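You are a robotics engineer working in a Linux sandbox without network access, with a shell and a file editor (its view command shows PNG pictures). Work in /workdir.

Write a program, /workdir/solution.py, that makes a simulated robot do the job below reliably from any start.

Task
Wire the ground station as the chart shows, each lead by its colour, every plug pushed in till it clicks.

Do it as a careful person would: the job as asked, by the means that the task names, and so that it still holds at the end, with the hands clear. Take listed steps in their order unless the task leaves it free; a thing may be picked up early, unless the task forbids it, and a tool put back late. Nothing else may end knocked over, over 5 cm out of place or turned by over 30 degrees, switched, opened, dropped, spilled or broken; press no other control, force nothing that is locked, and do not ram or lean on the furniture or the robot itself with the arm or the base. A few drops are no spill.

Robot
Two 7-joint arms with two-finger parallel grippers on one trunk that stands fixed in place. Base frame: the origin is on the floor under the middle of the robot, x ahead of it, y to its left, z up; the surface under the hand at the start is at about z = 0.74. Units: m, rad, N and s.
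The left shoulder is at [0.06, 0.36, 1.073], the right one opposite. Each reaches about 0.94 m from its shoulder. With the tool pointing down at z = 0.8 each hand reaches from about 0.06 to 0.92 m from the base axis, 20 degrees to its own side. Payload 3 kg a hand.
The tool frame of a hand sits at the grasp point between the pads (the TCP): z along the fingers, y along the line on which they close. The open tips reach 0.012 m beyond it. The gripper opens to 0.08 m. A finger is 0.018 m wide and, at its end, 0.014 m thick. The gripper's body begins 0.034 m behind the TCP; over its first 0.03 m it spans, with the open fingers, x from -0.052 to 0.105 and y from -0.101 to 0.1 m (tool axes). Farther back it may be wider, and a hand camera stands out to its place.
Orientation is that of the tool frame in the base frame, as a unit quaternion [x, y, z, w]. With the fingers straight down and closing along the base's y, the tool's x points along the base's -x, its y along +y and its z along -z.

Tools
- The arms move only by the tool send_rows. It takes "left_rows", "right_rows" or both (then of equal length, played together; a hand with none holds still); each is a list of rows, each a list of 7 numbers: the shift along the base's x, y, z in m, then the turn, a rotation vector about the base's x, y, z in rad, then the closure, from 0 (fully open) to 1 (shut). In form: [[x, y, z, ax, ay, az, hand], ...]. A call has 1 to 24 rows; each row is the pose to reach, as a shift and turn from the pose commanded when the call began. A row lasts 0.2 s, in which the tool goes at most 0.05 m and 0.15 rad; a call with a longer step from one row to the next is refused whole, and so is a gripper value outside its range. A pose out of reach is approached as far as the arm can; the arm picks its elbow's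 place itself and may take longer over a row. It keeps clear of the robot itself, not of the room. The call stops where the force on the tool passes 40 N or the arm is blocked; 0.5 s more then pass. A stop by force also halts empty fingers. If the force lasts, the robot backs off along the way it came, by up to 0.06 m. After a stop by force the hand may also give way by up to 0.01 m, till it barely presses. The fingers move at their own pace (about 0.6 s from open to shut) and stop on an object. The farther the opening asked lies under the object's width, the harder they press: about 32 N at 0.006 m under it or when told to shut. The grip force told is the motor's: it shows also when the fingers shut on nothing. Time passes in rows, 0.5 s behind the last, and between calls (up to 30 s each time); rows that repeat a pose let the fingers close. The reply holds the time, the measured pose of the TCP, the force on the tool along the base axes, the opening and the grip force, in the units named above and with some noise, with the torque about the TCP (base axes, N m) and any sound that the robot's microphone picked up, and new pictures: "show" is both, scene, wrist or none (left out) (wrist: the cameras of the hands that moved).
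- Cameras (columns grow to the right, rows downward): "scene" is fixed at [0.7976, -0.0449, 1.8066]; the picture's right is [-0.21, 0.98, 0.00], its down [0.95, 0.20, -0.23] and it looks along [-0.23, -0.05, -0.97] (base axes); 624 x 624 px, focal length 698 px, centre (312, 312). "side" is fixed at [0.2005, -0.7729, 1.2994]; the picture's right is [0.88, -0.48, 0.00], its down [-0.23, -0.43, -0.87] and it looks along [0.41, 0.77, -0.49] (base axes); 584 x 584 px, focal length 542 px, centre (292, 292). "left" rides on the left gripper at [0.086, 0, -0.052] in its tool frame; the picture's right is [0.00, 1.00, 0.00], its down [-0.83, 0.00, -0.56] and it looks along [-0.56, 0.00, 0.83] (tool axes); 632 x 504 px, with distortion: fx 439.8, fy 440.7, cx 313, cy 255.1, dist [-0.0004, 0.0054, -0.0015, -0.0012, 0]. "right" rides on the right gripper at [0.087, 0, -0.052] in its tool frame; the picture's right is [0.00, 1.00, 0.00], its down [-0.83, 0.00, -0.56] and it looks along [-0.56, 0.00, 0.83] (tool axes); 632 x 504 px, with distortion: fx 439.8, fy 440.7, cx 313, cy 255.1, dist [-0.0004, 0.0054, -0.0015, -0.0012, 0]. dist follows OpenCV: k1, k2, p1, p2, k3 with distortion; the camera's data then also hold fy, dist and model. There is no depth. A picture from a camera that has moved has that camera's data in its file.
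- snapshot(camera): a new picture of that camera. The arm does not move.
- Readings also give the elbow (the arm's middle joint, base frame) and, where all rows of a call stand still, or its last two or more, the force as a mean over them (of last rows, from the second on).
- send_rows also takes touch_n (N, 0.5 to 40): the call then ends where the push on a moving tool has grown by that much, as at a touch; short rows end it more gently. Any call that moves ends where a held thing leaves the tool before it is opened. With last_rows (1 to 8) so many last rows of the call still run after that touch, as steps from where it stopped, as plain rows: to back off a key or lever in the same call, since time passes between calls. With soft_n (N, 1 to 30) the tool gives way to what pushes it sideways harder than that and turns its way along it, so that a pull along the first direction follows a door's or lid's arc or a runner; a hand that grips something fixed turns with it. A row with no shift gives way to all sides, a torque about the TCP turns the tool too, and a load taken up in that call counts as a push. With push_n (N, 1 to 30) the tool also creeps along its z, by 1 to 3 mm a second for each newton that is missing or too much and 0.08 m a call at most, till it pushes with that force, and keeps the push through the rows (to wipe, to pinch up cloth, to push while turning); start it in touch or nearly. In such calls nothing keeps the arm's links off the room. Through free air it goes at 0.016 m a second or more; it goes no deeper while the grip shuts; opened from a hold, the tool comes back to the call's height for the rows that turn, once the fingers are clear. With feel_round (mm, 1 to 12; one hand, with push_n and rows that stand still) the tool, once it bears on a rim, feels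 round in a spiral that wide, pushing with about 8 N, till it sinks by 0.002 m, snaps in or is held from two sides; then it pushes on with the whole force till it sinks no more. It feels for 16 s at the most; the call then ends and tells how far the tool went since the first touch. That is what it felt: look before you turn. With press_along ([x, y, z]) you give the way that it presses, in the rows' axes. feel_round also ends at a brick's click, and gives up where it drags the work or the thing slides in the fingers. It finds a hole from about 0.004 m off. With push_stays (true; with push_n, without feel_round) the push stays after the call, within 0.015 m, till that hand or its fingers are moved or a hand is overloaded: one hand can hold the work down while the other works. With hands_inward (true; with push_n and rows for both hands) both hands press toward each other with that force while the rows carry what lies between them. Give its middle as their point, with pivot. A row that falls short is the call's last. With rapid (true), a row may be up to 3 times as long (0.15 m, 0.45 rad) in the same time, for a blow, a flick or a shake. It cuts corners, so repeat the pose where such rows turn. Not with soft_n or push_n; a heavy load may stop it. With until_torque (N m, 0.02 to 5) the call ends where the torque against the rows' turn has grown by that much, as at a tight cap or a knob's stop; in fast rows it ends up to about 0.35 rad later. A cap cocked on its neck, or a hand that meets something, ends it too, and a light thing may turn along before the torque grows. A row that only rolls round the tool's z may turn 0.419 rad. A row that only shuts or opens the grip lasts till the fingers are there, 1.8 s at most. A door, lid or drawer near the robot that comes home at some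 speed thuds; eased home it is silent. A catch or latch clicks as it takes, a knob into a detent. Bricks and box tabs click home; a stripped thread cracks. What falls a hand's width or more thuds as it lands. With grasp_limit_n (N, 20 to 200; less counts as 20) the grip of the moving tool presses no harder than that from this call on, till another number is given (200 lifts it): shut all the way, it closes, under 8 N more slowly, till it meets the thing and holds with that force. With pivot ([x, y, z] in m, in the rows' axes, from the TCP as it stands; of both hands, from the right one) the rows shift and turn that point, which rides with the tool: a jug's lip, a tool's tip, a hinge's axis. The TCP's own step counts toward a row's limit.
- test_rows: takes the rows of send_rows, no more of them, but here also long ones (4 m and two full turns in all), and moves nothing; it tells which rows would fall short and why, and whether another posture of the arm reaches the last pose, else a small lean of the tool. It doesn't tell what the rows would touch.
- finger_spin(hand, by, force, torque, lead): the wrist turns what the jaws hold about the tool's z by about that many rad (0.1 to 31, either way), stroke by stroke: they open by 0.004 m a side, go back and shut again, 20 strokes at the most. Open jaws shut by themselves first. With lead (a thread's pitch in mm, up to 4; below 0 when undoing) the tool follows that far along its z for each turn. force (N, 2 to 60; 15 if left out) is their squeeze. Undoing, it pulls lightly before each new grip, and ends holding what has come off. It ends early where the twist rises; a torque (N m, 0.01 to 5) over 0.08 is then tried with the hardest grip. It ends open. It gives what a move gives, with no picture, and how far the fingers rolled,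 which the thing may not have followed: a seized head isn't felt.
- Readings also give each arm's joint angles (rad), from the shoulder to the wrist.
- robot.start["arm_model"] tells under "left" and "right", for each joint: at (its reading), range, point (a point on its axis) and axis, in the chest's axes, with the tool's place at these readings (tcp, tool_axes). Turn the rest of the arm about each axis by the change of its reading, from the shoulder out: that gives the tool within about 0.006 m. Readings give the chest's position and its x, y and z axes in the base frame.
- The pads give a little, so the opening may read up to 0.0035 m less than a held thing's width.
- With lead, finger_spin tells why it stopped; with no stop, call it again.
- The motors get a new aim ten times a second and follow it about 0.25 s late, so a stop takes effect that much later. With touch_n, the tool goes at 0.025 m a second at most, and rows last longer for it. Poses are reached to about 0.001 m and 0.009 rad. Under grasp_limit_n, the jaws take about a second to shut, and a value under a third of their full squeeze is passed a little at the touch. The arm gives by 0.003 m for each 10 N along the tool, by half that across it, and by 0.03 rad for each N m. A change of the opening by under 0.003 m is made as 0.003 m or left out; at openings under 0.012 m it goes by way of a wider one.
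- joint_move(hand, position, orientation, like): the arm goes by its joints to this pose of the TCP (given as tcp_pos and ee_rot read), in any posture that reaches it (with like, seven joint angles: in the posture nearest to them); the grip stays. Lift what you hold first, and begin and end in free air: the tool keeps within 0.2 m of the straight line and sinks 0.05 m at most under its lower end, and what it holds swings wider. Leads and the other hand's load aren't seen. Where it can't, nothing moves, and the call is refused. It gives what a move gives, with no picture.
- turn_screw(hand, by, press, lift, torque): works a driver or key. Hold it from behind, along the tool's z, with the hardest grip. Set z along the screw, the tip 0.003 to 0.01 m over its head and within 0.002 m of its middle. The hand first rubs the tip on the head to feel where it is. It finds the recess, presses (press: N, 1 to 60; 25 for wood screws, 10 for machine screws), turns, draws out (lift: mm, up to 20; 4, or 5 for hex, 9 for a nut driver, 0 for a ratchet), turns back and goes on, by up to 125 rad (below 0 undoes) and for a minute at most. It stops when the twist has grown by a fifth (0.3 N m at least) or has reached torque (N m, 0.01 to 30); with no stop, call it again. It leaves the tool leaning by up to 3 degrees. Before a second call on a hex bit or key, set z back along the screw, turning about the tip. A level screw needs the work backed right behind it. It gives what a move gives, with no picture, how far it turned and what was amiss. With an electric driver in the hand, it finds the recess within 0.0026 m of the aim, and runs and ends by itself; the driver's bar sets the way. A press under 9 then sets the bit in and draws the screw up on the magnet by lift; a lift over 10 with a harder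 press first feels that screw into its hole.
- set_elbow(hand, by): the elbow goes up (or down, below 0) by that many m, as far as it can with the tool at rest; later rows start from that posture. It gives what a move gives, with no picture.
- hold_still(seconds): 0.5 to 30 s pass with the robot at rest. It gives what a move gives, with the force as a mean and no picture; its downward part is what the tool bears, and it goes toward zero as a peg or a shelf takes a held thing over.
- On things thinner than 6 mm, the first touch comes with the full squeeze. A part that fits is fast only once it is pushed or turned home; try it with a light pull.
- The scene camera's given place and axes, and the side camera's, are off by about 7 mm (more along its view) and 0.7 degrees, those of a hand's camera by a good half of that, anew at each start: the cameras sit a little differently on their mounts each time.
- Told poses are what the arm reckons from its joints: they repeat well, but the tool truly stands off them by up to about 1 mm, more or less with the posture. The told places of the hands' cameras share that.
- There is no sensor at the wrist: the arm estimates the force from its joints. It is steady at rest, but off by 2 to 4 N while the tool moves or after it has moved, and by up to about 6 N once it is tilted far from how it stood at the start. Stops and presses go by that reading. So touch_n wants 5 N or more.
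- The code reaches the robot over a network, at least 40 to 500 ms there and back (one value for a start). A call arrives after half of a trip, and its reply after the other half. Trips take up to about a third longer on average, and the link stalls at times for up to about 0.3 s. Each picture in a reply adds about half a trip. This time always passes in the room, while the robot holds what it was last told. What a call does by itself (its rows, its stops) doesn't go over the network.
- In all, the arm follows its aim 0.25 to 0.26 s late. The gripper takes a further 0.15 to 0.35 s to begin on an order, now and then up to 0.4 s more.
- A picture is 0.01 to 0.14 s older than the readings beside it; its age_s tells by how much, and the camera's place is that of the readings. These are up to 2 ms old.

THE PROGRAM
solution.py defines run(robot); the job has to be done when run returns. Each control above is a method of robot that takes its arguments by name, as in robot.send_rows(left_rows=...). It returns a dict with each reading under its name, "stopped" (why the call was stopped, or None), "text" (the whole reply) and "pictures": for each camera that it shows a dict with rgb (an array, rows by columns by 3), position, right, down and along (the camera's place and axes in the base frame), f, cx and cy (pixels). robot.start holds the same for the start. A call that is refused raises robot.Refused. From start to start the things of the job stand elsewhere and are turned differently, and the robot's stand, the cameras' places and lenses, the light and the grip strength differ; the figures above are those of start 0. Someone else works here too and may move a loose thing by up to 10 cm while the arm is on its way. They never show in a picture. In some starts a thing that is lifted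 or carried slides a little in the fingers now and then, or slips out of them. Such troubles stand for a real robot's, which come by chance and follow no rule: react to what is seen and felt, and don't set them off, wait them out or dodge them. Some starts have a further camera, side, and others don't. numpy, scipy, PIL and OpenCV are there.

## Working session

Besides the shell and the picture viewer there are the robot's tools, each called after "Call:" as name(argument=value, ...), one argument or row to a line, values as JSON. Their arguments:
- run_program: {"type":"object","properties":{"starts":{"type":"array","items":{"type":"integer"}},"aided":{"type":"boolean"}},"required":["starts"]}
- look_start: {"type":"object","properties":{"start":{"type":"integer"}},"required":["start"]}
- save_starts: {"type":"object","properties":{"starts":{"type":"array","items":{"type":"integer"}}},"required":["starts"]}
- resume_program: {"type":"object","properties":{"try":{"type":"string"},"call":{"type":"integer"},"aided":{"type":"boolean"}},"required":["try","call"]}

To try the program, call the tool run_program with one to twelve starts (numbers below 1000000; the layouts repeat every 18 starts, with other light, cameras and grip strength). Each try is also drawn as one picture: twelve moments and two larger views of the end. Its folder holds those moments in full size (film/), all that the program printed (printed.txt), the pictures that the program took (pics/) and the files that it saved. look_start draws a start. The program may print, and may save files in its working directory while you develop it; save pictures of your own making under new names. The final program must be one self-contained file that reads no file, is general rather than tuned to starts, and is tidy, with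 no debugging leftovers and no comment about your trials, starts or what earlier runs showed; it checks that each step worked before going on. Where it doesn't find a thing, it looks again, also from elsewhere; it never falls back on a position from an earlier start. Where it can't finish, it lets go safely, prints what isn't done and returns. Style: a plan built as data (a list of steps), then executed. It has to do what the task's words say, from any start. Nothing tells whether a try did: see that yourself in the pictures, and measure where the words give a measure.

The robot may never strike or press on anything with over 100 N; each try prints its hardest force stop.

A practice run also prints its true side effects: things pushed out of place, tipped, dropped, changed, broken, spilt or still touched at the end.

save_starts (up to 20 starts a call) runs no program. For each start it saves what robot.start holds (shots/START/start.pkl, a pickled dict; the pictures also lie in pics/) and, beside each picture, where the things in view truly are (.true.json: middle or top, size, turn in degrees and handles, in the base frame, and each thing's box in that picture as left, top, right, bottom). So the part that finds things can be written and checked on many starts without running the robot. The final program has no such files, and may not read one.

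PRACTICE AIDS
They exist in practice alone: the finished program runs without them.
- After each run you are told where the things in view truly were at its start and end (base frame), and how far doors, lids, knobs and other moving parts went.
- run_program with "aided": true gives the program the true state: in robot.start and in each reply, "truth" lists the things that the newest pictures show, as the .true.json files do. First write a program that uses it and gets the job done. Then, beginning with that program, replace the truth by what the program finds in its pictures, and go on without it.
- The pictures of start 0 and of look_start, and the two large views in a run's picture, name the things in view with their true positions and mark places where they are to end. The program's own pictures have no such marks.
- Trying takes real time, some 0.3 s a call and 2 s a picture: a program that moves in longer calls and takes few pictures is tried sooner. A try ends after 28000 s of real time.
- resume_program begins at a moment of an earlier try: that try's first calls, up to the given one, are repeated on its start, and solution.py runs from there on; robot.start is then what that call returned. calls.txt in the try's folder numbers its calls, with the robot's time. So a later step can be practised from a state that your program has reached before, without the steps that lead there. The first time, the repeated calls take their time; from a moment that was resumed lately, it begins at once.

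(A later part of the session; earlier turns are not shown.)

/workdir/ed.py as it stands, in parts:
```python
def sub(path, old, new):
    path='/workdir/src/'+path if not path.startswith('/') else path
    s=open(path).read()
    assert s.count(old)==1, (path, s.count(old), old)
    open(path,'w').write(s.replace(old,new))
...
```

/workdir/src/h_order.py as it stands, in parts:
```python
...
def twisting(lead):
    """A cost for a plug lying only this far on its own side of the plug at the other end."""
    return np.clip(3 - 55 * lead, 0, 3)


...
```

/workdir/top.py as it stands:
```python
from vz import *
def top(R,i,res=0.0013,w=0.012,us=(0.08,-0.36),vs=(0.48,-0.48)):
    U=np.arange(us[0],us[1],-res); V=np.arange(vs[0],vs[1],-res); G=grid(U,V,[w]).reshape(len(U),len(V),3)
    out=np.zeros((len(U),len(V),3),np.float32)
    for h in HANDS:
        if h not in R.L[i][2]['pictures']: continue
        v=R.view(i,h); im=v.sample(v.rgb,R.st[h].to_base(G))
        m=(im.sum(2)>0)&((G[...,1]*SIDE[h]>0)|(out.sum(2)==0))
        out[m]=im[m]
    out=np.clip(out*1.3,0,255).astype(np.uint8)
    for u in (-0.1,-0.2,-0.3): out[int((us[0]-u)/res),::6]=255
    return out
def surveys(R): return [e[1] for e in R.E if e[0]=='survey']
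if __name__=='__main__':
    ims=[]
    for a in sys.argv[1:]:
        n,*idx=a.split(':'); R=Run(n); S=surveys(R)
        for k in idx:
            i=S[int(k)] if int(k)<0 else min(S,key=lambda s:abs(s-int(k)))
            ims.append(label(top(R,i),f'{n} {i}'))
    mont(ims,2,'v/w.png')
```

Call:
run_program(
  starts=[92,95,91,93,94,97,98,99],
)

```text
start 92: the program ran to its end; ended at 982 s after 360 calls; force stops 0; side effects: none; picture: runs/015_start92/film.png
truly, at the start (base frame, m): yellow lead middle [0.352, 0.229, 0.743]; yellow plug middle [0.492, 0.191, 0.746], turned -125.0 degrees; yellow plug middle [0.419, 0.108, 0.747], turned -129.0 degrees; green lead middle [0.335, -0.267, 0.743]; green plug middle [0.433, -0.172, 0.746], turned -65.0 degrees; green plug middle [0.471, -0.254, 0.746], turned -65.0 degrees; white lead middle [0.429, -0.119, 0.745]; white plug middle [0.561, -0.083, 0.746], turned -95.0 degrees; white plug middle [0.553, -0.173, 0.746], turned -95.0 degrees; red lead middle [0.409, 0.359, 0.743]; red plug middle [0.542, 0.327, 0.746], turned -123.0 degrees; red plug middle [0.493, 0.251, 0.746], turned -123.0 degrees; blue lead middle [0.424, 0.096, 0.743]; blue plug middle [0.56, 0.088, 0.746], turned -114.0 degrees; blue plug middle [0.525, 0.005, 0.746], turned -113.0 degrees; wiring chart middle [0.828, 0.027, 0.873], turned -84.0 degrees
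truly, at the end (base frame, m): yellow lead middle [0.451, 0.169, 0.759]; yellow plug middle [0.578, 0.219, 0.782], turned -90.0 degrees; yellow plug middle [0.578, 0.147, 0.782], turned -90.0 degrees; green lead middle [0.453, 0.012, 0.76]; green plug middle [0.576, 0.095, 0.782], turned -90.0 degrees; green plug middle [0.576, -0.077, 0.782], turned -90.0 degrees; white lead middle [0.461, -0.08, 0.761]; white plug middle [0.578, 0.043, 0.782], turned -90.0 degrees; white plug middle [0.578, -0.202, 0.782], turned -90.0 degrees; red lead middle [0.469, 0.123, 0.765]; red plug middle [0.576, 0.271, 0.782], turned -90.0 degrees; red plug middle [0.576, -0.025, 0.782], turned -90.0 degrees; blue lead middle [0.45, -0.183, 0.761]; blue plug middle [0.576, -0.129, 0.782], turned -90.0 degrees; blue plug middle [0.576, -0.254, 0.782], turned -90.0 degrees
real 917s cpu 62s; All plugs are in. | robot 982.2

start 95: the program ran to its end; ended at 1021 s after 366 calls; force stops 0; side effects: none; picture: runs/015_start95/film.png
truly, at the start (base frame, m): yellow lead middle [0.594, 0.242, 0.746]; yellow plug middle [0.718, 0.173, 0.746], turned -143.0 degrees; yellow plug middle [0.635, 0.109, 0.747], turned -133.0 degrees; green lead middle [0.44, -0.338, 0.742]; green plug middle [0.545, -0.251, 0.746], turned -70.0 degrees; green plug middle [0.576, -0.336, 0.746], turned -70.0 degrees; white lead middle [0.522, -0.13, 0.743]; white plug middle [0.655, -0.091, 0.746], turned -93.0 degrees; white plug middle [0.651, -0.181, 0.746], turned -93.0 degrees; red lead middle [0.554, 0.269, 0.743]; red plug middle [0.648, 0.368, 0.746], turned -63.0 degrees; red plug middle [0.69, 0.288, 0.746], turned -64.0 degrees; blue lead middle [0.573, 0.111, 0.743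]; blue plug middle [0.705, 0.103, 0.746], turned -123.0 degrees; blue plug middle [0.676, 0.016, 0.746], turned -116.0 degrees
truly, at the end (base frame, m): yellow lead middle [0.599, 0.182, 0.759]; yellow plug middle [0.728, 0.219, 0.782], turned -90.0 degrees; yellow plug middle [0.728, 0.147, 0.782], turned -90.0 degrees; green lead middle [0.603, 0.012, 0.76]; green plug middle [0.726, 0.095, 0.782], turned -90.0 degrees; green plug middle [0.726, -0.077, 0.782], turned -90.0 degrees; white lead middle [0.611, -0.078, 0.759]; white plug middle [0.728, 0.043, 0.782], turned -90.0 degrees; white plug middle [0.728, -0.202, 0.782], turned -90.0 degrees; red lead middle [0.619, 0.124, 0.766]; red plug middle [0.726, 0.271, 0.782], turned -90.0 degrees; red plug middle [0.726, -0.025, 0.782], turned -90.0 degrees; blue lead middle [0.658, -0.204, 0.785]; blue plug middle [0.726, -0.129, 0.782], turned -90.0 degrees; blue plug middle [0.726, -0.254, 0.782], turned -90.0 degrees
real 950s cpu 64s; All plugs are in. | robot 1021.2

start 91: the program ran to its end; ended at 874 s after 311 calls; force stops 0; side effects: none; picture: runs/015_start91/film.png
truly, at the start (base frame, m): yellow lead middle [0.461, 0.284, 0.743]; yellow plug middle [0.605, 0.278, 0.746], turned -110.0 degrees; yellow plug middle [0.562, 0.198, 0.746], turned -106.0 degrees; green lead middle [0.482, -0.21, 0.743]; green plug middle [0.615, -0.179, 0.746], turned -96.0 degrees; green plug middle [0.606, -0.269, 0.746], turned -96.0 degrees; white lead middle [0.396, -0.023, 0.744]; white plug middle [0.532, -0.002, 0.747], turned -99.0 degrees; white plug middle [0.519, -0.087, 0.746], turned -104.0 degrees; red lead middle [0.436, 0.339, 0.744]; red plug middle [0.553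, 0.408, 0.746], turned -78.0 degrees; red plug middle [0.572, 0.32, 0.747], turned -78.0 degrees; blue lead middle [0.476, -0.034, 0.743]; blue plug middle [0.59, 0.041, 0.746], turned -76.0 degrees; blue plug middle [0.612, -0.047, 0.746], turned -76.0 degrees
truly, at the end (base frame, m): yellow lead middle [0.5, 0.297, 0.759]; yellow plug middle [0.628, 0.319, 0.782], turned -90.0 degrees; yellow plug middle [0.628, 0.247, 0.782], turned -90.0 degrees; green lead middle [0.502, 0.111, 0.76]; green plug middle [0.626, 0.195, 0.782], turned -90.0 degrees; green plug middle [0.626, 0.023, 0.782], turned -90.0 degrees; white lead middle [0.515, 0.0, 0.762]; white plug middle [0.628, 0.143, 0.782], turned -90.0 degrees; white plug middle [0.628, -0.102, 0.782], turned -90.0 degrees; red lead middle [0.519, 0.227, 0.765]; red plug middle [0.626, 0.371, 0.782], turned -90.0 degrees; red plug middle [0.626, 0.075, 0.782], turned -90.0 degrees; blue lead middle [0.506, -0.064, 0.76]; blue plug middle [0.626, -0.029, 0.782], turned -90.0 degrees; blue plug middle [0.626, -0.154, 0.782], turned -90.0 degrees
real 825s cpu 54s; All plugs are in. | robot 873.5

start 93: the program ran to its end; ended at 973 s after 322 calls; force stops 0; side effects: none; picture: runs/015_start93/film.png
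truly, at the start (base frame, m): yellow lead middle [0.47, 0.215, 0.743]; yellow plug middle [0.604, 0.18, 0.746], turned -123.0 degrees; yellow plug middle [0.554, 0.105, 0.746], turned -123.0 degrees; green lead middle [0.555, -0.385, 0.743]; green plug middle [0.629, -0.271, 0.746], turned -52.0 degrees; green plug middle [0.685, -0.342, 0.746], turned -52.0 degrees; white lead middle [0.549, -0.158, 0.743]; white plug middle [0.681, -0.115, 0.746], turned -91.0 degrees; white plug middle [0.679, -0.205, 0.746], turned -91.0 degrees; red lead middle [0.536, 0.359, 0.743]; red plug middle [0.673, 0.369, 0.746], turned -105.0 degrees; red plug middle [0.649, 0.282, 0.746], turned -105.0 degrees; blue lead middle [0.542, -0.019, 0.743]; blue plug middle [0.668, 0.035, 0.746], turned -86.0 degrees; blue plug middle [0.674, -0.055, 0.746], turned -86.0 degrees
truly, at the end (base frame, m): yellow lead middle [0.6, 0.172, 0.759]; yellow plug middle [0.728, 0.219, 0.782], turned -90.0 degrees; yellow plug middle [0.728, 0.147, 0.782], turned -90.0 degrees; green lead middle [0.603, 0.012, 0.76]; green plug middle [0.726, 0.095, 0.782], turned -90.0 degrees; green plug middle [0.726, -0.077, 0.782], turned -90.0 degrees; white lead middle [0.611, -0.078, 0.76]; white plug middle [0.728, 0.043, 0.782], turned -90.0 degrees; white plug middle [0.728, -0.202, 0.782], turned -90.0 degrees; red lead middle [0.619, 0.123, 0.765]; red plug middle [0.726, 0.271, 0.782], turned -90.0 degrees; red plug middle [0.726, -0.025, 0.782], turned -90.0 degrees; blue lead middle [0.6, -0.189, 0.76]; blue plug middle [0.726, -0.129, 0.782], turned -90.0 degrees; blue plug middle [0.726, -0.254, 0.782], turned -90.0 degrees
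real 885s cpu 46s; All plugs are in. | robot 972.5

start 94: the program ran to its end; ended at 1065 s after 362 calls; force stops 0; side effects: none; picture: runs/015_start94/film.png
truly, at the start (base frame, m): yellow lead middle [0.385, 0.31, 0.743]; yellow plug middle [0.522, 0.287, 0.746], turned -118.0 degrees; yellow plug middle [0.479, 0.208, 0.746], turned -118.0 degrees; green lead middle [0.396, -0.172, 0.743]; green plug middle [0.526, -0.13, 0.746], turned -91.0 degrees; green plug middle [0.524, -0.22, 0.746], turned -91.0 degrees; white lead middle [0.331, 0.021, 0.743]; white plug middle [0.465, 0.013, 0.746], turned -106.0 degrees; white plug middle [0.442, -0.063, 0.746], turned -114.0 degrees; red lead middle [0.482, 0.439, 0.743]; red plug middle [0.58, 0.535, 0.746], turned -65.0 degrees; red plug middle [0.618, 0.454, 0.746], turned -65.0 degrees; blue lead middle [0.424, 0.1, 0.743]; blue plug middle [0.551, 0.152, 0.746], turned -86.0 degrees; blue plug middle [0.555, 0.062, 0.746], turned -93.0 degrees; wiring chart middle [0.857, 0.045, 0.873], turned -89.0 degrees
truly, at the end (base frame, m): yellow lead middle [0.45, 0.297, 0.759]; yellow plug middle [0.578, 0.319, 0.782], turned -90.0 degrees; yellow plug middle [0.578, 0.247, 0.782], turned -90.0 degrees; green lead middle [0.453, 0.111, 0.76]; green plug middle [0.576, 0.195, 0.782], turned -90.0 degrees; green plug middle [0.576, 0.023, 0.782], turned -90.0 degrees; white lead middle [0.461, 0.022, 0.759]; white plug middle [0.578, 0.143, 0.782], turned -90.0 degrees; white plug middle [0.578, -0.102, 0.782], turned -90.0 degrees; red lead middle [0.469, 0.223, 0.766]; red plug middle [0.576, 0.371, 0.782], turned -90.0 degrees; red plug middle [0.576, 0.075, 0.782],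 turned -90.0 degrees; blue lead middle [0.45, -0.094, 0.76]; blue plug middle [0.576, -0.029, 0.782], turned -90.0 degrees; blue plug middle [0.576, -0.154, 0.782], turned -90.0 degrees
real 925s cpu 64s; All plugs are in. | robot 1064.5

start 97: the program ran to its end; ended at 805 s after 313 calls; force stops 0; side effects: none; picture: runs/015_start97/film.png
truly, at the start (base frame, m): yellow lead middle [0.387, 0.191, 0.743]; yellow plug middle [0.496, 0.277, 0.746], turned -70.0 degrees; yellow plug middle [0.526, 0.193, 0.746], turned -70.0 degrees; green lead middle [0.433, -0.196, 0.744]; green plug middle [0.524, -0.101, 0.747], turned -68.0 degrees; green plug middle [0.577, -0.186, 0.746], turned -70.0 degrees; white lead middle [0.419, -0.089, 0.743]; white plug middle [0.553, -0.053, 0.746], turned -94.0 degrees; white plug middle [0.547, -0.145, 0.746], turned -94.0 degrees; red lead middle [0.446, 0.394, 0.743]; red plug middle [0.581, 0.414, 0.746], turned -101.0 degrees; red plug middle [0.565, 0.326, 0.746], turned -101.0 degrees; blue lead middle [0.457, 0.112, 0.743]; blue plug middle [0.602, 0.133, 0.746], turned -121.0 degrees; blue plug middle [0.556, 0.056, 0.746], turned -121.0 degrees; wiring chart middle [0.901, 0.131, 0.873], turned -94.0 degrees
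truly, at the end (base frame, m): yellow lead middle [0.501, 0.22, 0.758]; yellow plug middle [0.628, 0.269, 0.782], turned -90.0 degrees; yellow plug middle [0.628, 0.197, 0.782], turned -90.0 degrees; green lead middle [0.503, 0.061, 0.759]; green plug middle [0.626, 0.145, 0.782], turned -90.0 degrees; green plug middle [0.626, -0.027, 0.782], turned -90.0 degrees; white lead middle [0.511, -0.028, 0.759]; white plug middle [0.628, 0.093, 0.782], turned -90.0 degrees; white plug middle [0.628, -0.152, 0.782], turned -90.0 degrees; red lead middle [0.519, 0.173, 0.764]; red plug middle [0.626, 0.321, 0.782], turned -90.0 degrees; red plug middle [0.626, 0.025, 0.782], turned -90.0 degrees; blue lead middle [0.507, -0.173, 0.76]; blue plug middle [0.626, -0.079, 0.782], turned -90.0 degrees; blue plug middle [0.626, -0.204, 0.782], turned -90.0 degrees
real 804s cpu 44s; All plugs are in. | robot 804.5

start 98: the program ran to its end; ended at 959 s after 333 calls; force stops 0; side effects: none; picture: runs/015_start98/film.png
truly, at the start (base frame, m): yellow lead middle [0.524, 0.1, 0.743]; yellow plug middle [0.627, 0.193, 0.746], turned -67.0 degrees; yellow plug middle [0.663, 0.111, 0.746], turned -67.0 degrees; green lead middle [0.365, -0.206, 0.741]; green plug middle [0.502, -0.206, 0.746], turned -109.0 degrees; green plug middle [0.472, -0.291, 0.746], turned -109.0 degrees; white lead middle [0.463, -0.205, 0.743]; white plug middle [0.601, -0.194, 0.746], turned -104.0 degrees; white plug middle [0.579, -0.281, 0.746], turned -104.0 degrees; red lead middle [0.511, 0.36, 0.743]; red plug middle [0.645, 0.333, 0.746], turned -120.0 degrees; red plug middle [0.6, 0.256, 0.746], turned -120.0 degrees; blue lead middle [0.49, -0.055, 0.743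]; blue plug middle [0.584, 0.045, 0.746], turned -62.0 degrees; blue plug middle [0.626, -0.035, 0.746], turned -62.0 degrees; wiring chart middle [0.942, -0.109, 0.873], turned -92.0 degrees
truly, at the end (base frame, m): yellow lead middle [0.55, 0.12, 0.759]; yellow plug middle [0.678, 0.169, 0.782], turned -90.0 degrees; yellow plug middle [0.678, 0.097, 0.782], turned -90.0 degrees; green lead middle [0.552, -0.039, 0.76]; green plug middle [0.676, 0.045, 0.782], turned -90.0 degrees; green plug middle [0.676, -0.127, 0.782], turned -90.0 degrees; white lead middle [0.561, -0.131, 0.76]; white plug middle [0.678, -0.007, 0.782], turned -90.0 degrees; white plug middle [0.678, -0.252, 0.782], turned -90.0 degrees; red lead middle [0.569, 0.073, 0.765]; red plug middle [0.676, 0.221, 0.782], turned -90.0 degrees; red plug middle [0.676, -0.075, 0.782], turned -90.0 degrees; blue lead middle [0.55, -0.242, 0.76]; blue plug middle [0.676, -0.179, 0.782], turned -90.0 degrees; blue plug middle [0.676, -0.304, 0.782], turned -90.0 degrees
real 831s cpu 53s; All plugs are in. | robot 958.4

start 99: the program ran to its end; ended at 910 s after 342 calls; force stops 0; side effects: none; picture: runs/015_start99/film.png
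truly, at the start (base frame, m): yellow lead middle [0.425, 0.167, 0.743]; yellow plug middle [0.505, 0.28, 0.746], turned -54.0 degrees; yellow plug middle [0.558, 0.207, 0.746], turned -54.0 degrees; green lead middle [0.4, -0.22, 0.743]; green plug middle [0.535, -0.241, 0.746], turned -118.0 degrees; green plug middle [0.493, -0.321, 0.746], turned -118.0 degrees; white lead middle [0.419, 0.001, 0.744]; white plug middle [0.549, 0.048, 0.746], turned -89.0 degrees; white plug middle [0.55, -0.043, 0.746], turned -89.0 degrees; red lead middle [0.502, 0.443, 0.743]; red plug middle [0.636, 0.416, 0.746], turned -120.0 degrees; red plug middle [0.591, 0.338, 0.746], turned -120.0 degrees; blue lead middle [0.416, 0.007, 0.743]; blue plug middle [0.529, 0.084, 0.746], turned -72.0 degrees; blue plug middle [0.553, -0.001, 0.746], turned -76.0 degrees; wiring chart middle [0.885, 0.175, 0.873], turned -90.0 degrees
truly, at the end (base frame, m): yellow lead middle [0.5, 0.22, 0.759]; yellow plug middle [0.628, 0.269, 0.782], turned -90.0 degrees; yellow plug middle [0.628, 0.197, 0.782], turned -90.0 degrees; green lead middle [0.503, 0.061, 0.76]; green plug middle [0.626, 0.145, 0.782], turned -90.0 degrees; green plug middle [0.626, -0.027, 0.782], turned -90.0 degrees; white lead middle [0.517, -0.052, 0.761]; white plug middle [0.628, 0.093, 0.782], turned -90.0 degrees; white plug middle [0.628, -0.152, 0.782], turned -90.0 degrees; red lead middle [0.519, 0.173, 0.765]; red plug middle [0.626, 0.321, 0.782], turned -90.0 degrees; red plug middle [0.626, 0.025, 0.782], turned -90.0 degrees; blue lead middle [0.504, -0.12, 0.76]; blue plug middle [0.626, -0.079, 0.782], turned -90.0 degrees; blue plug middle [0.626, -0.204, 0.782], turned -90.0 degrees
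real 879s cpu 56s; All plugs are in. | robot 910.2
```

```bash
cd /workdir; python3 tr.py '015_start*' | cut -c1-200; python3 top.py 015_start95:7:60:120:150:180:220:260:-1
```

```text
== 015_start91
  ok: 4w 8wc d9bt d6g d3gt 9b 7b 0r
    108 WIRE #5red
    110 choose_grip -> (G(0 L [-69 211 18 12° 3°] off2 D))
    117 held [-0 0 0 0 1] 0.113
    119 < l row4 sank None
    120 held [-1. -0 0 -0 0] 0.112
    125 push_home -> True
    126 DRAW_BACK [-0 0.15] #1yellow
    128 choose_grip -> (G(5 L [-96 192 13 -21° 3°] off64 shift))
    133 free_spot -> [-159 176 13 -21° 3°]
    137 < l row10 touch None
  ok: 1y 2y 3g 6g
    198 PRESS #0red
    207 < l row4 touch None
  ok: p p p p p
    262 PRESS #6green
    269 F L [-24.1, 7.6, 6]
  ok: p p p
  INSPECT 0:0.2 1:1.1 2:1.3 5:-0.2 6:-0.1 7:-0.2 3:0.6 4:0.5 8:0.3 9:0.6
    311 All plugs are in.
== 015_start92
  ok: d0r d5r 1y 2y d4wt d8w d7bt d9b d6g d3gc 4w 8w 9b 7b 3g 6g 5r 0r p p p p
    288 PRESS #4white
    295 F L [-24.9, 6.0, 6]
    300 PRESS #5red
    307 F R [-24.4, -6.5, 7]
    310 PRESS #6green
    317 F R [-24.9, -6.4, 7]
  ok: p p
    342 PRESS #9blue
    349 F R [-25.5, -2.3, 8]
  INSPECT 0:0.4 1:1.1 2:1.2 5:1.2 6:-0.2 7:-0.2 3:0.3 4:0.2 8:0.1 9:0.3
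    360 All plugs are in.
== 015_start93
  ok: 1y 2y d7b d4w d6g d3g 9b 7b 4w 8w 3g 6g d0r 5r
    194 WIRE #0red
    196 choose_grip -> (G(0 L [-156 320 15 64° 3°] off2 D))
    202 held [-0 0. 0 0 -0] 0.1
    204 < l row4 sank None
    205 held [-0 -0 0 0 -0] 0.101
    210 push_home -> True
  ok: p p p p
    252 PRESS #4white
    259 F L [-25.2, 7.1, 5]
    262 PRESS #5red
    269 F R [-24.8, -7.9, 8]
  ok: p p p p
  INSPECT 0:0.2 1:1.1 2:1.3 5:1.2 6:0.2 7:0.1 3:0.5 4:0.5 8:-0.1 9:0.
    322 All plugs are in.
== 015_start94
  ok: d1y 1y 2y d7b d9bt d6g d3g 4w 8w 9b 7b 3g 6g d0r d5rt 5r 0r p
    256 PRESS #1yellow
    263 F L [-26.0, -0.8, 10]
  ok: p p p
    299 PRESS #5red
    306 F L [-24.6, 4.3, 8]
  ok: p
    320 PRESS #7blue
    327 F R [-24.3, -4.4, 8]
    332 PRESS #8white
    339 F R [-25.1, -3.0, 6]
  ok: p
  INSPECT 0:0.2 1:1.3 2:1.1 5:1.4 6:0.2 7:0.2 3:-0.1 4:-0. 8:-0.1 9:0.2
    362 All plugs are in.
== 015_start95
    7 DRAW_BACK [-0 0.19] #1yellow
    9 choose_grip -> (G(6 L [-110 280 13 -44° 3°] off144 shift))
    13 < l row5 touch None
    14 take -> None
    19 choose_grip -> (G(6 L [-80 233 13 -34° 3°] off88 shift))
    24 free_spot -> [-176 364 13 -34° 3°]
  ok: 2y 1y d9b
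    69 DRAW_BACK [-0 0.06] #7blue
    71 choose_grip -> (G(5 L [-157 151 13 -14° 3°] off136 shift))
    76 free_spot -> [-282 210 13 -14° 3°]
    77 < l row9 touch None
    79 < l row5 touch None
    81 shift -> False
    81 Step lay_aside failed: the blue plug couldn't be laid aside
  ok: d6g d3g 7bc 9b 4w
    146 WIRE #8white
    148 choose_grip -> (G(2 R [-103 -185 14 2° 3°] off12 D crowded side))
    154 held [ 1. -0 1 -1 1] 0.051
    158 < r row6 touch None
    160 push_home -> True
  ok: 3g 6g d0r d5r 5r 0r p
    252 PRESS #1yellow
    259 F L [-26.1, 2.0, 8]
    264 PRESS #2yellow
    271 F L [-24.8, 1.9, 8]
    274 PRESS #3green
    281 F L [-26.0, 4.1, 9]
  ok: p
    294 PRESS #5red
    301 F R [-25.0, -8.2, 6]
    304 PRESS #6green
    311 F R [-25.2, -7.4, 9]
    314 PRESS #7blue
    321 F R [-25.0, -4.9, 9]
  ok: p
    334 PRESS #9blue
    341 F R [-26.3, -2.6, 6]
  INSPECT 0:1.1 1:1.7 2:1.2 5:1.2 6:0.1 7:-0.1 3:-0.2 4:-0.6 8:-1.3 9:-0.9
    348 Step inspect failed: not every plug is home
    349 PRESS #8white
    356 F R [-24.3, -4.0, 8]
  INSPECT 0:1.4 1:2.2 2:1.8 5:1. 6:-0.4 7:-0.3 3:-0.3 4:-0.7 8:-0.6 9:-0.3
    366 All plugs are in.
== 015_start97
  ok: d7bt d6g d3g 9b 7b 2y 1y 4w 8w 3g 6gc d0r 5r 0r p p p p p
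    252 PRESS #5red
    261 < l row3 touch None
    264 PRESS #6green
    271 F R [-24.8, -4.5, 7]
  ok: p
    285 PRESS #8white
    292 F R [-24.6, -5.3, 9]
  ok: p
  INSPECT 0:0.6 1:1.3 2:1.2 5:1.4 6:0. 7:-0. 3:-0.3 4:-0.6 8:-0.3 9:-0.1
    313 All plugs are in.
== 015_start98
  ok: d9b d7b d6g d3g 4w 8w 9b 7b d2yt 2y 1y 3g 6g d0r 5r 0r p p p p
    264 PRESS #4white
    271 F R [-23.6, -7.3, 8]
  ok: p p p p
    314 PRESS #9blue
    321 F R [-25.0, -2.1, 9]
  INSPECT 0:0.4 1:1.4 2:1. 5:1.6 6:0.3 7:0.2 3:0.5 4:0.5 8:0. 9:0.4
    333 All plugs are in.
== 015_start99
  ok: 8w 4w d2y
    46 DRAW_BACK [-0 0.02] #7blue
    48 choose_grip -> (G(5 L [-100 32 13 42° 3°] off56 shift side))
    53 take -> None
    58 choose_grip -> (G(6 L [-200 -12 13 -12° 3°] off176 shift))
    63 free_spot -> [-291 -56 13 -12° 3°]
  ok: d6g d3g 9b 7bc 2y 1y 3g 6g d0r d5r 5r 0r p
    241 PRESS #1yellow
    248 F L [-26.1, 2.2, 8]
    251 PRESS #2yellow
    258 F L [-25.4, 3.1, 8]
  ok: p p p p
    305 PRESS #7blue
    312 F R [-26.9, -6.6, 6]
  ok: p p
  INSPECT 0:0.6 1:1.5 2:1.6 5:0.2 6:0.5 7:0.3 3:0.2 4:0.1 8:0.3 9:0.5
    342 All plugs are in.
```

View /workdir/v/w.png

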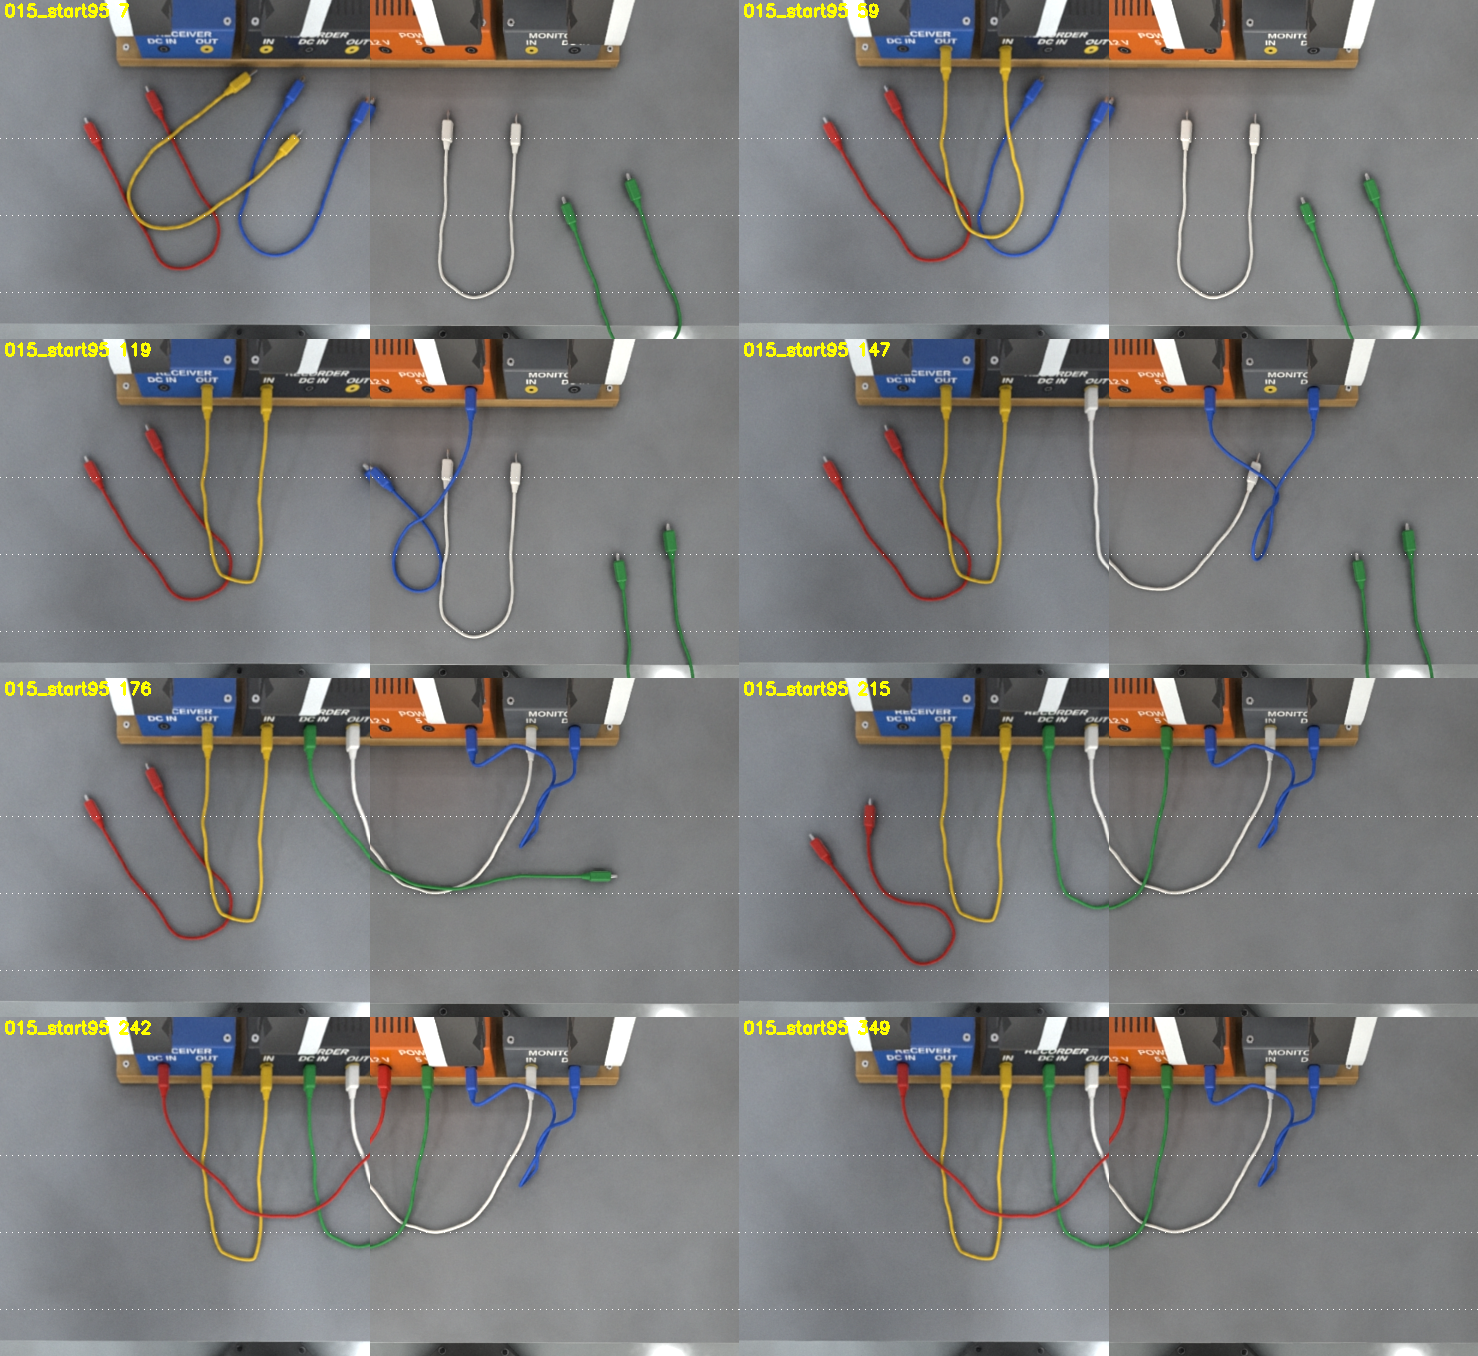

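```bash
cd /workdir && python3 tr.py 015_start95:59:135 | grep -v "look_closely\|measure_held\|carry\|held" | cut -c1-170; python3 top.py 015_start95:69:82:107:119
```

```text
== 015_start95
    [69 206.2] DRAW_BACK [-0.1 0.06] #7blue
    [70 208.9] choose_grip -> (G(5.8 left [-159.4 152.4 13.3 -18° 3.0°] off136 shift))
    [71 214.0] choose_grip -> (G(5.8 left [-157.4 151.1 13.3 -14° 3.0°] off136 shift))
    [76 225.9] take -> G(5.8 left [-157.4 151.1 13.3 -14° 3.0°] off136 shift)
    [76 225.9] free_spot -> [-282.6 210.8 13.3 -14° 3.0°]
    [77 230.6] < l row9 touch None
    [79 235.3] < l row5 touch None
    [81 243.8] shift -> False
    [81 243.8] Step lay_aside failed: the blue plug couldn't be laid aside
    [82 246.5] PLAN y>r y>b | d6g d3g 7b 9b 4w 8w 3g 6g d0r d5r 5r 0r i
    [82 246.5] DRAW_BACK [-0.18 -0.39] #6green
    [83 249.7] choose_grip -> (G(2.2 right [-170.0 -344.1 14.2 20° 3.0°] off2 shift))
    [84 253.8] choose_grip -> (G(2.2 right [-167.9 -343.2 14.2 20° 3.0°] off2 shift))
    [89 264.3] take -> G(2.2 right [-167.9 -343.2 14.2 20° 3.0°] off2 shift)
    [89 264.3] free_spot -> [-184.5 -392.1 14.2 20° 3.0°]
    [93 280.6] shift -> True
    [93 280.6] DRAW_BACK [-0.22 -0.33] #3green
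    [94 283.2] choose_grip -> (G(2.2 right [-200.9 -259.2 14.2 20° 3.0°] off2 shift))
    [95 288.0] choose_grip -> (G(2.2 right [-198.9 -258.7 14.2 21° 3.0°] off2 shift))
    [100 298.3] take -> G(2.2 right [-198.9 -258.7 14.2 21° 3.0°] off2 shift)
    [100 298.3] free_spot -> [-224.3 -327.0 14.2 20° 3.0°]
    [104 315.5] shift -> True
    [105 318.9] PLAN y>r y>b | 7b 9b 4w 8w 3g 6g d0r d5r 5r 0r i
    [105 318.9] WIRE #7blue
    [106 322.0] choose_grip -> (G(3.8 right [-99.6 120.8 18.3 -16° 11.0°] off2 D crowded))
    [107 327.2] choose_grip -> (G(3.0 right [-99.1 119.4 17.2 -16° 3.0°] off2 D crowded))
    [112 337.7] take -> G(3.0 right [-99.1 119.4 17.2 -16° 3.0°] off2 D crowded)
    [116 360.3] < r row4 sank snap
    [118 369.0] push_home -> True
    [118 369.0] WIRE #9blue
    [119 371.6] choose_grip -> (G(0.3 right [-99.4 -12.4 14.2 43° 3.0°] off2 D))
    [120 376.1] choose_grip -> (G(0.3 right [-99.0 -12.1 14.2 44° 3.0°] off2 D))
    [125 386.4] take -> G(0.3 right [-99.0 -12.1 14.2 44° 3.0°] off2 D)
    [129 414.8] < r row4 sank snap
    [132 419.2] push_home -> True
    [133 421.9] PLAN y>r b>w | 4w 8w 3g 6g d0r d5r 5r 0r i
    [133 421.9] WIRE #4white
    [134 424.4] choose_grip -> (G(0.5 right [-90.3 -98.4 14.2 -3° 3.0°] off2 D))
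    [135 428.9] choose_grip -> (G(0.5 right [-90.2 -98.9 14.2 -3° 3.0°] off2 D))
    [140 439.4] take -> G(0.5 right [-90.2 -98.9 14.2 -3° 3.0°] off2 D)
    [143 456.1] < r row4 sank snap
    [146 460.6] push_home -> True
```

View /workdir/v/w.png

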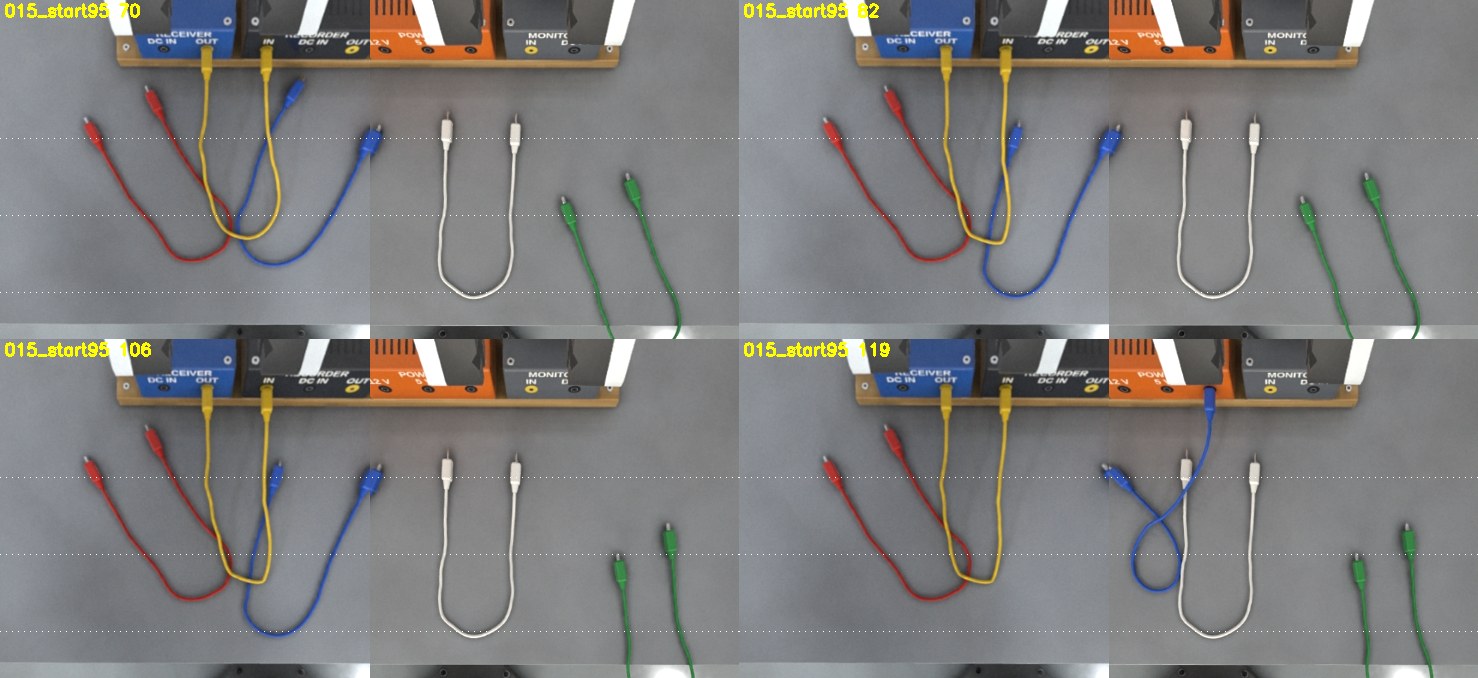

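```bash
cd /workdir && python3 m4.py all > /tmp/p0.txt; python3 - <<'E'
from ed import *
sub('h_order.py','np.clip(3 - 55 * lead, 0, 3)','np.clip(3 - 55 * lead, 0, 7)')
E
./build.sh dev; python3 m4.py all > /tmp/p1.txt; diff <(sed 's/ [0-9.]*s$//' /tmp/p0.txt) <(sed 's/ [0-9.]*s$//' /tmp/p1.txt); python3 m4.py 015_start95:59:82:105
```

```text
015_start95:59 y>r y>b  | d7b(-4,9>-10,6) d6g(-17,-34>-18,-39) d3g(-20,-26>-22,-33) 9B 7B 4W 8W 3G 6G d0r(-9,36>-14,38) d5r(-5,28>-10,31) 5R 0R 0.8s
015_start95:82 y>r y>b  | d7b(-10,12>-10,6) d6g(-17,-34>-18,-39) d3g(-20,-26>-22,-33) 9B 7B 4W 8W 3G 6G d0r(-9,36>-14,38) d5r(-5,28>-10,31) 5R 0R 0.7s
015_start95:105 y>r y>b  | d7b(-10,12>-10,6) 9B 7B 4W 8W 3G 6G d0r(-9,36>-14,38) d5r(-5,28>-10,31) 5R 0R 0.8s
```

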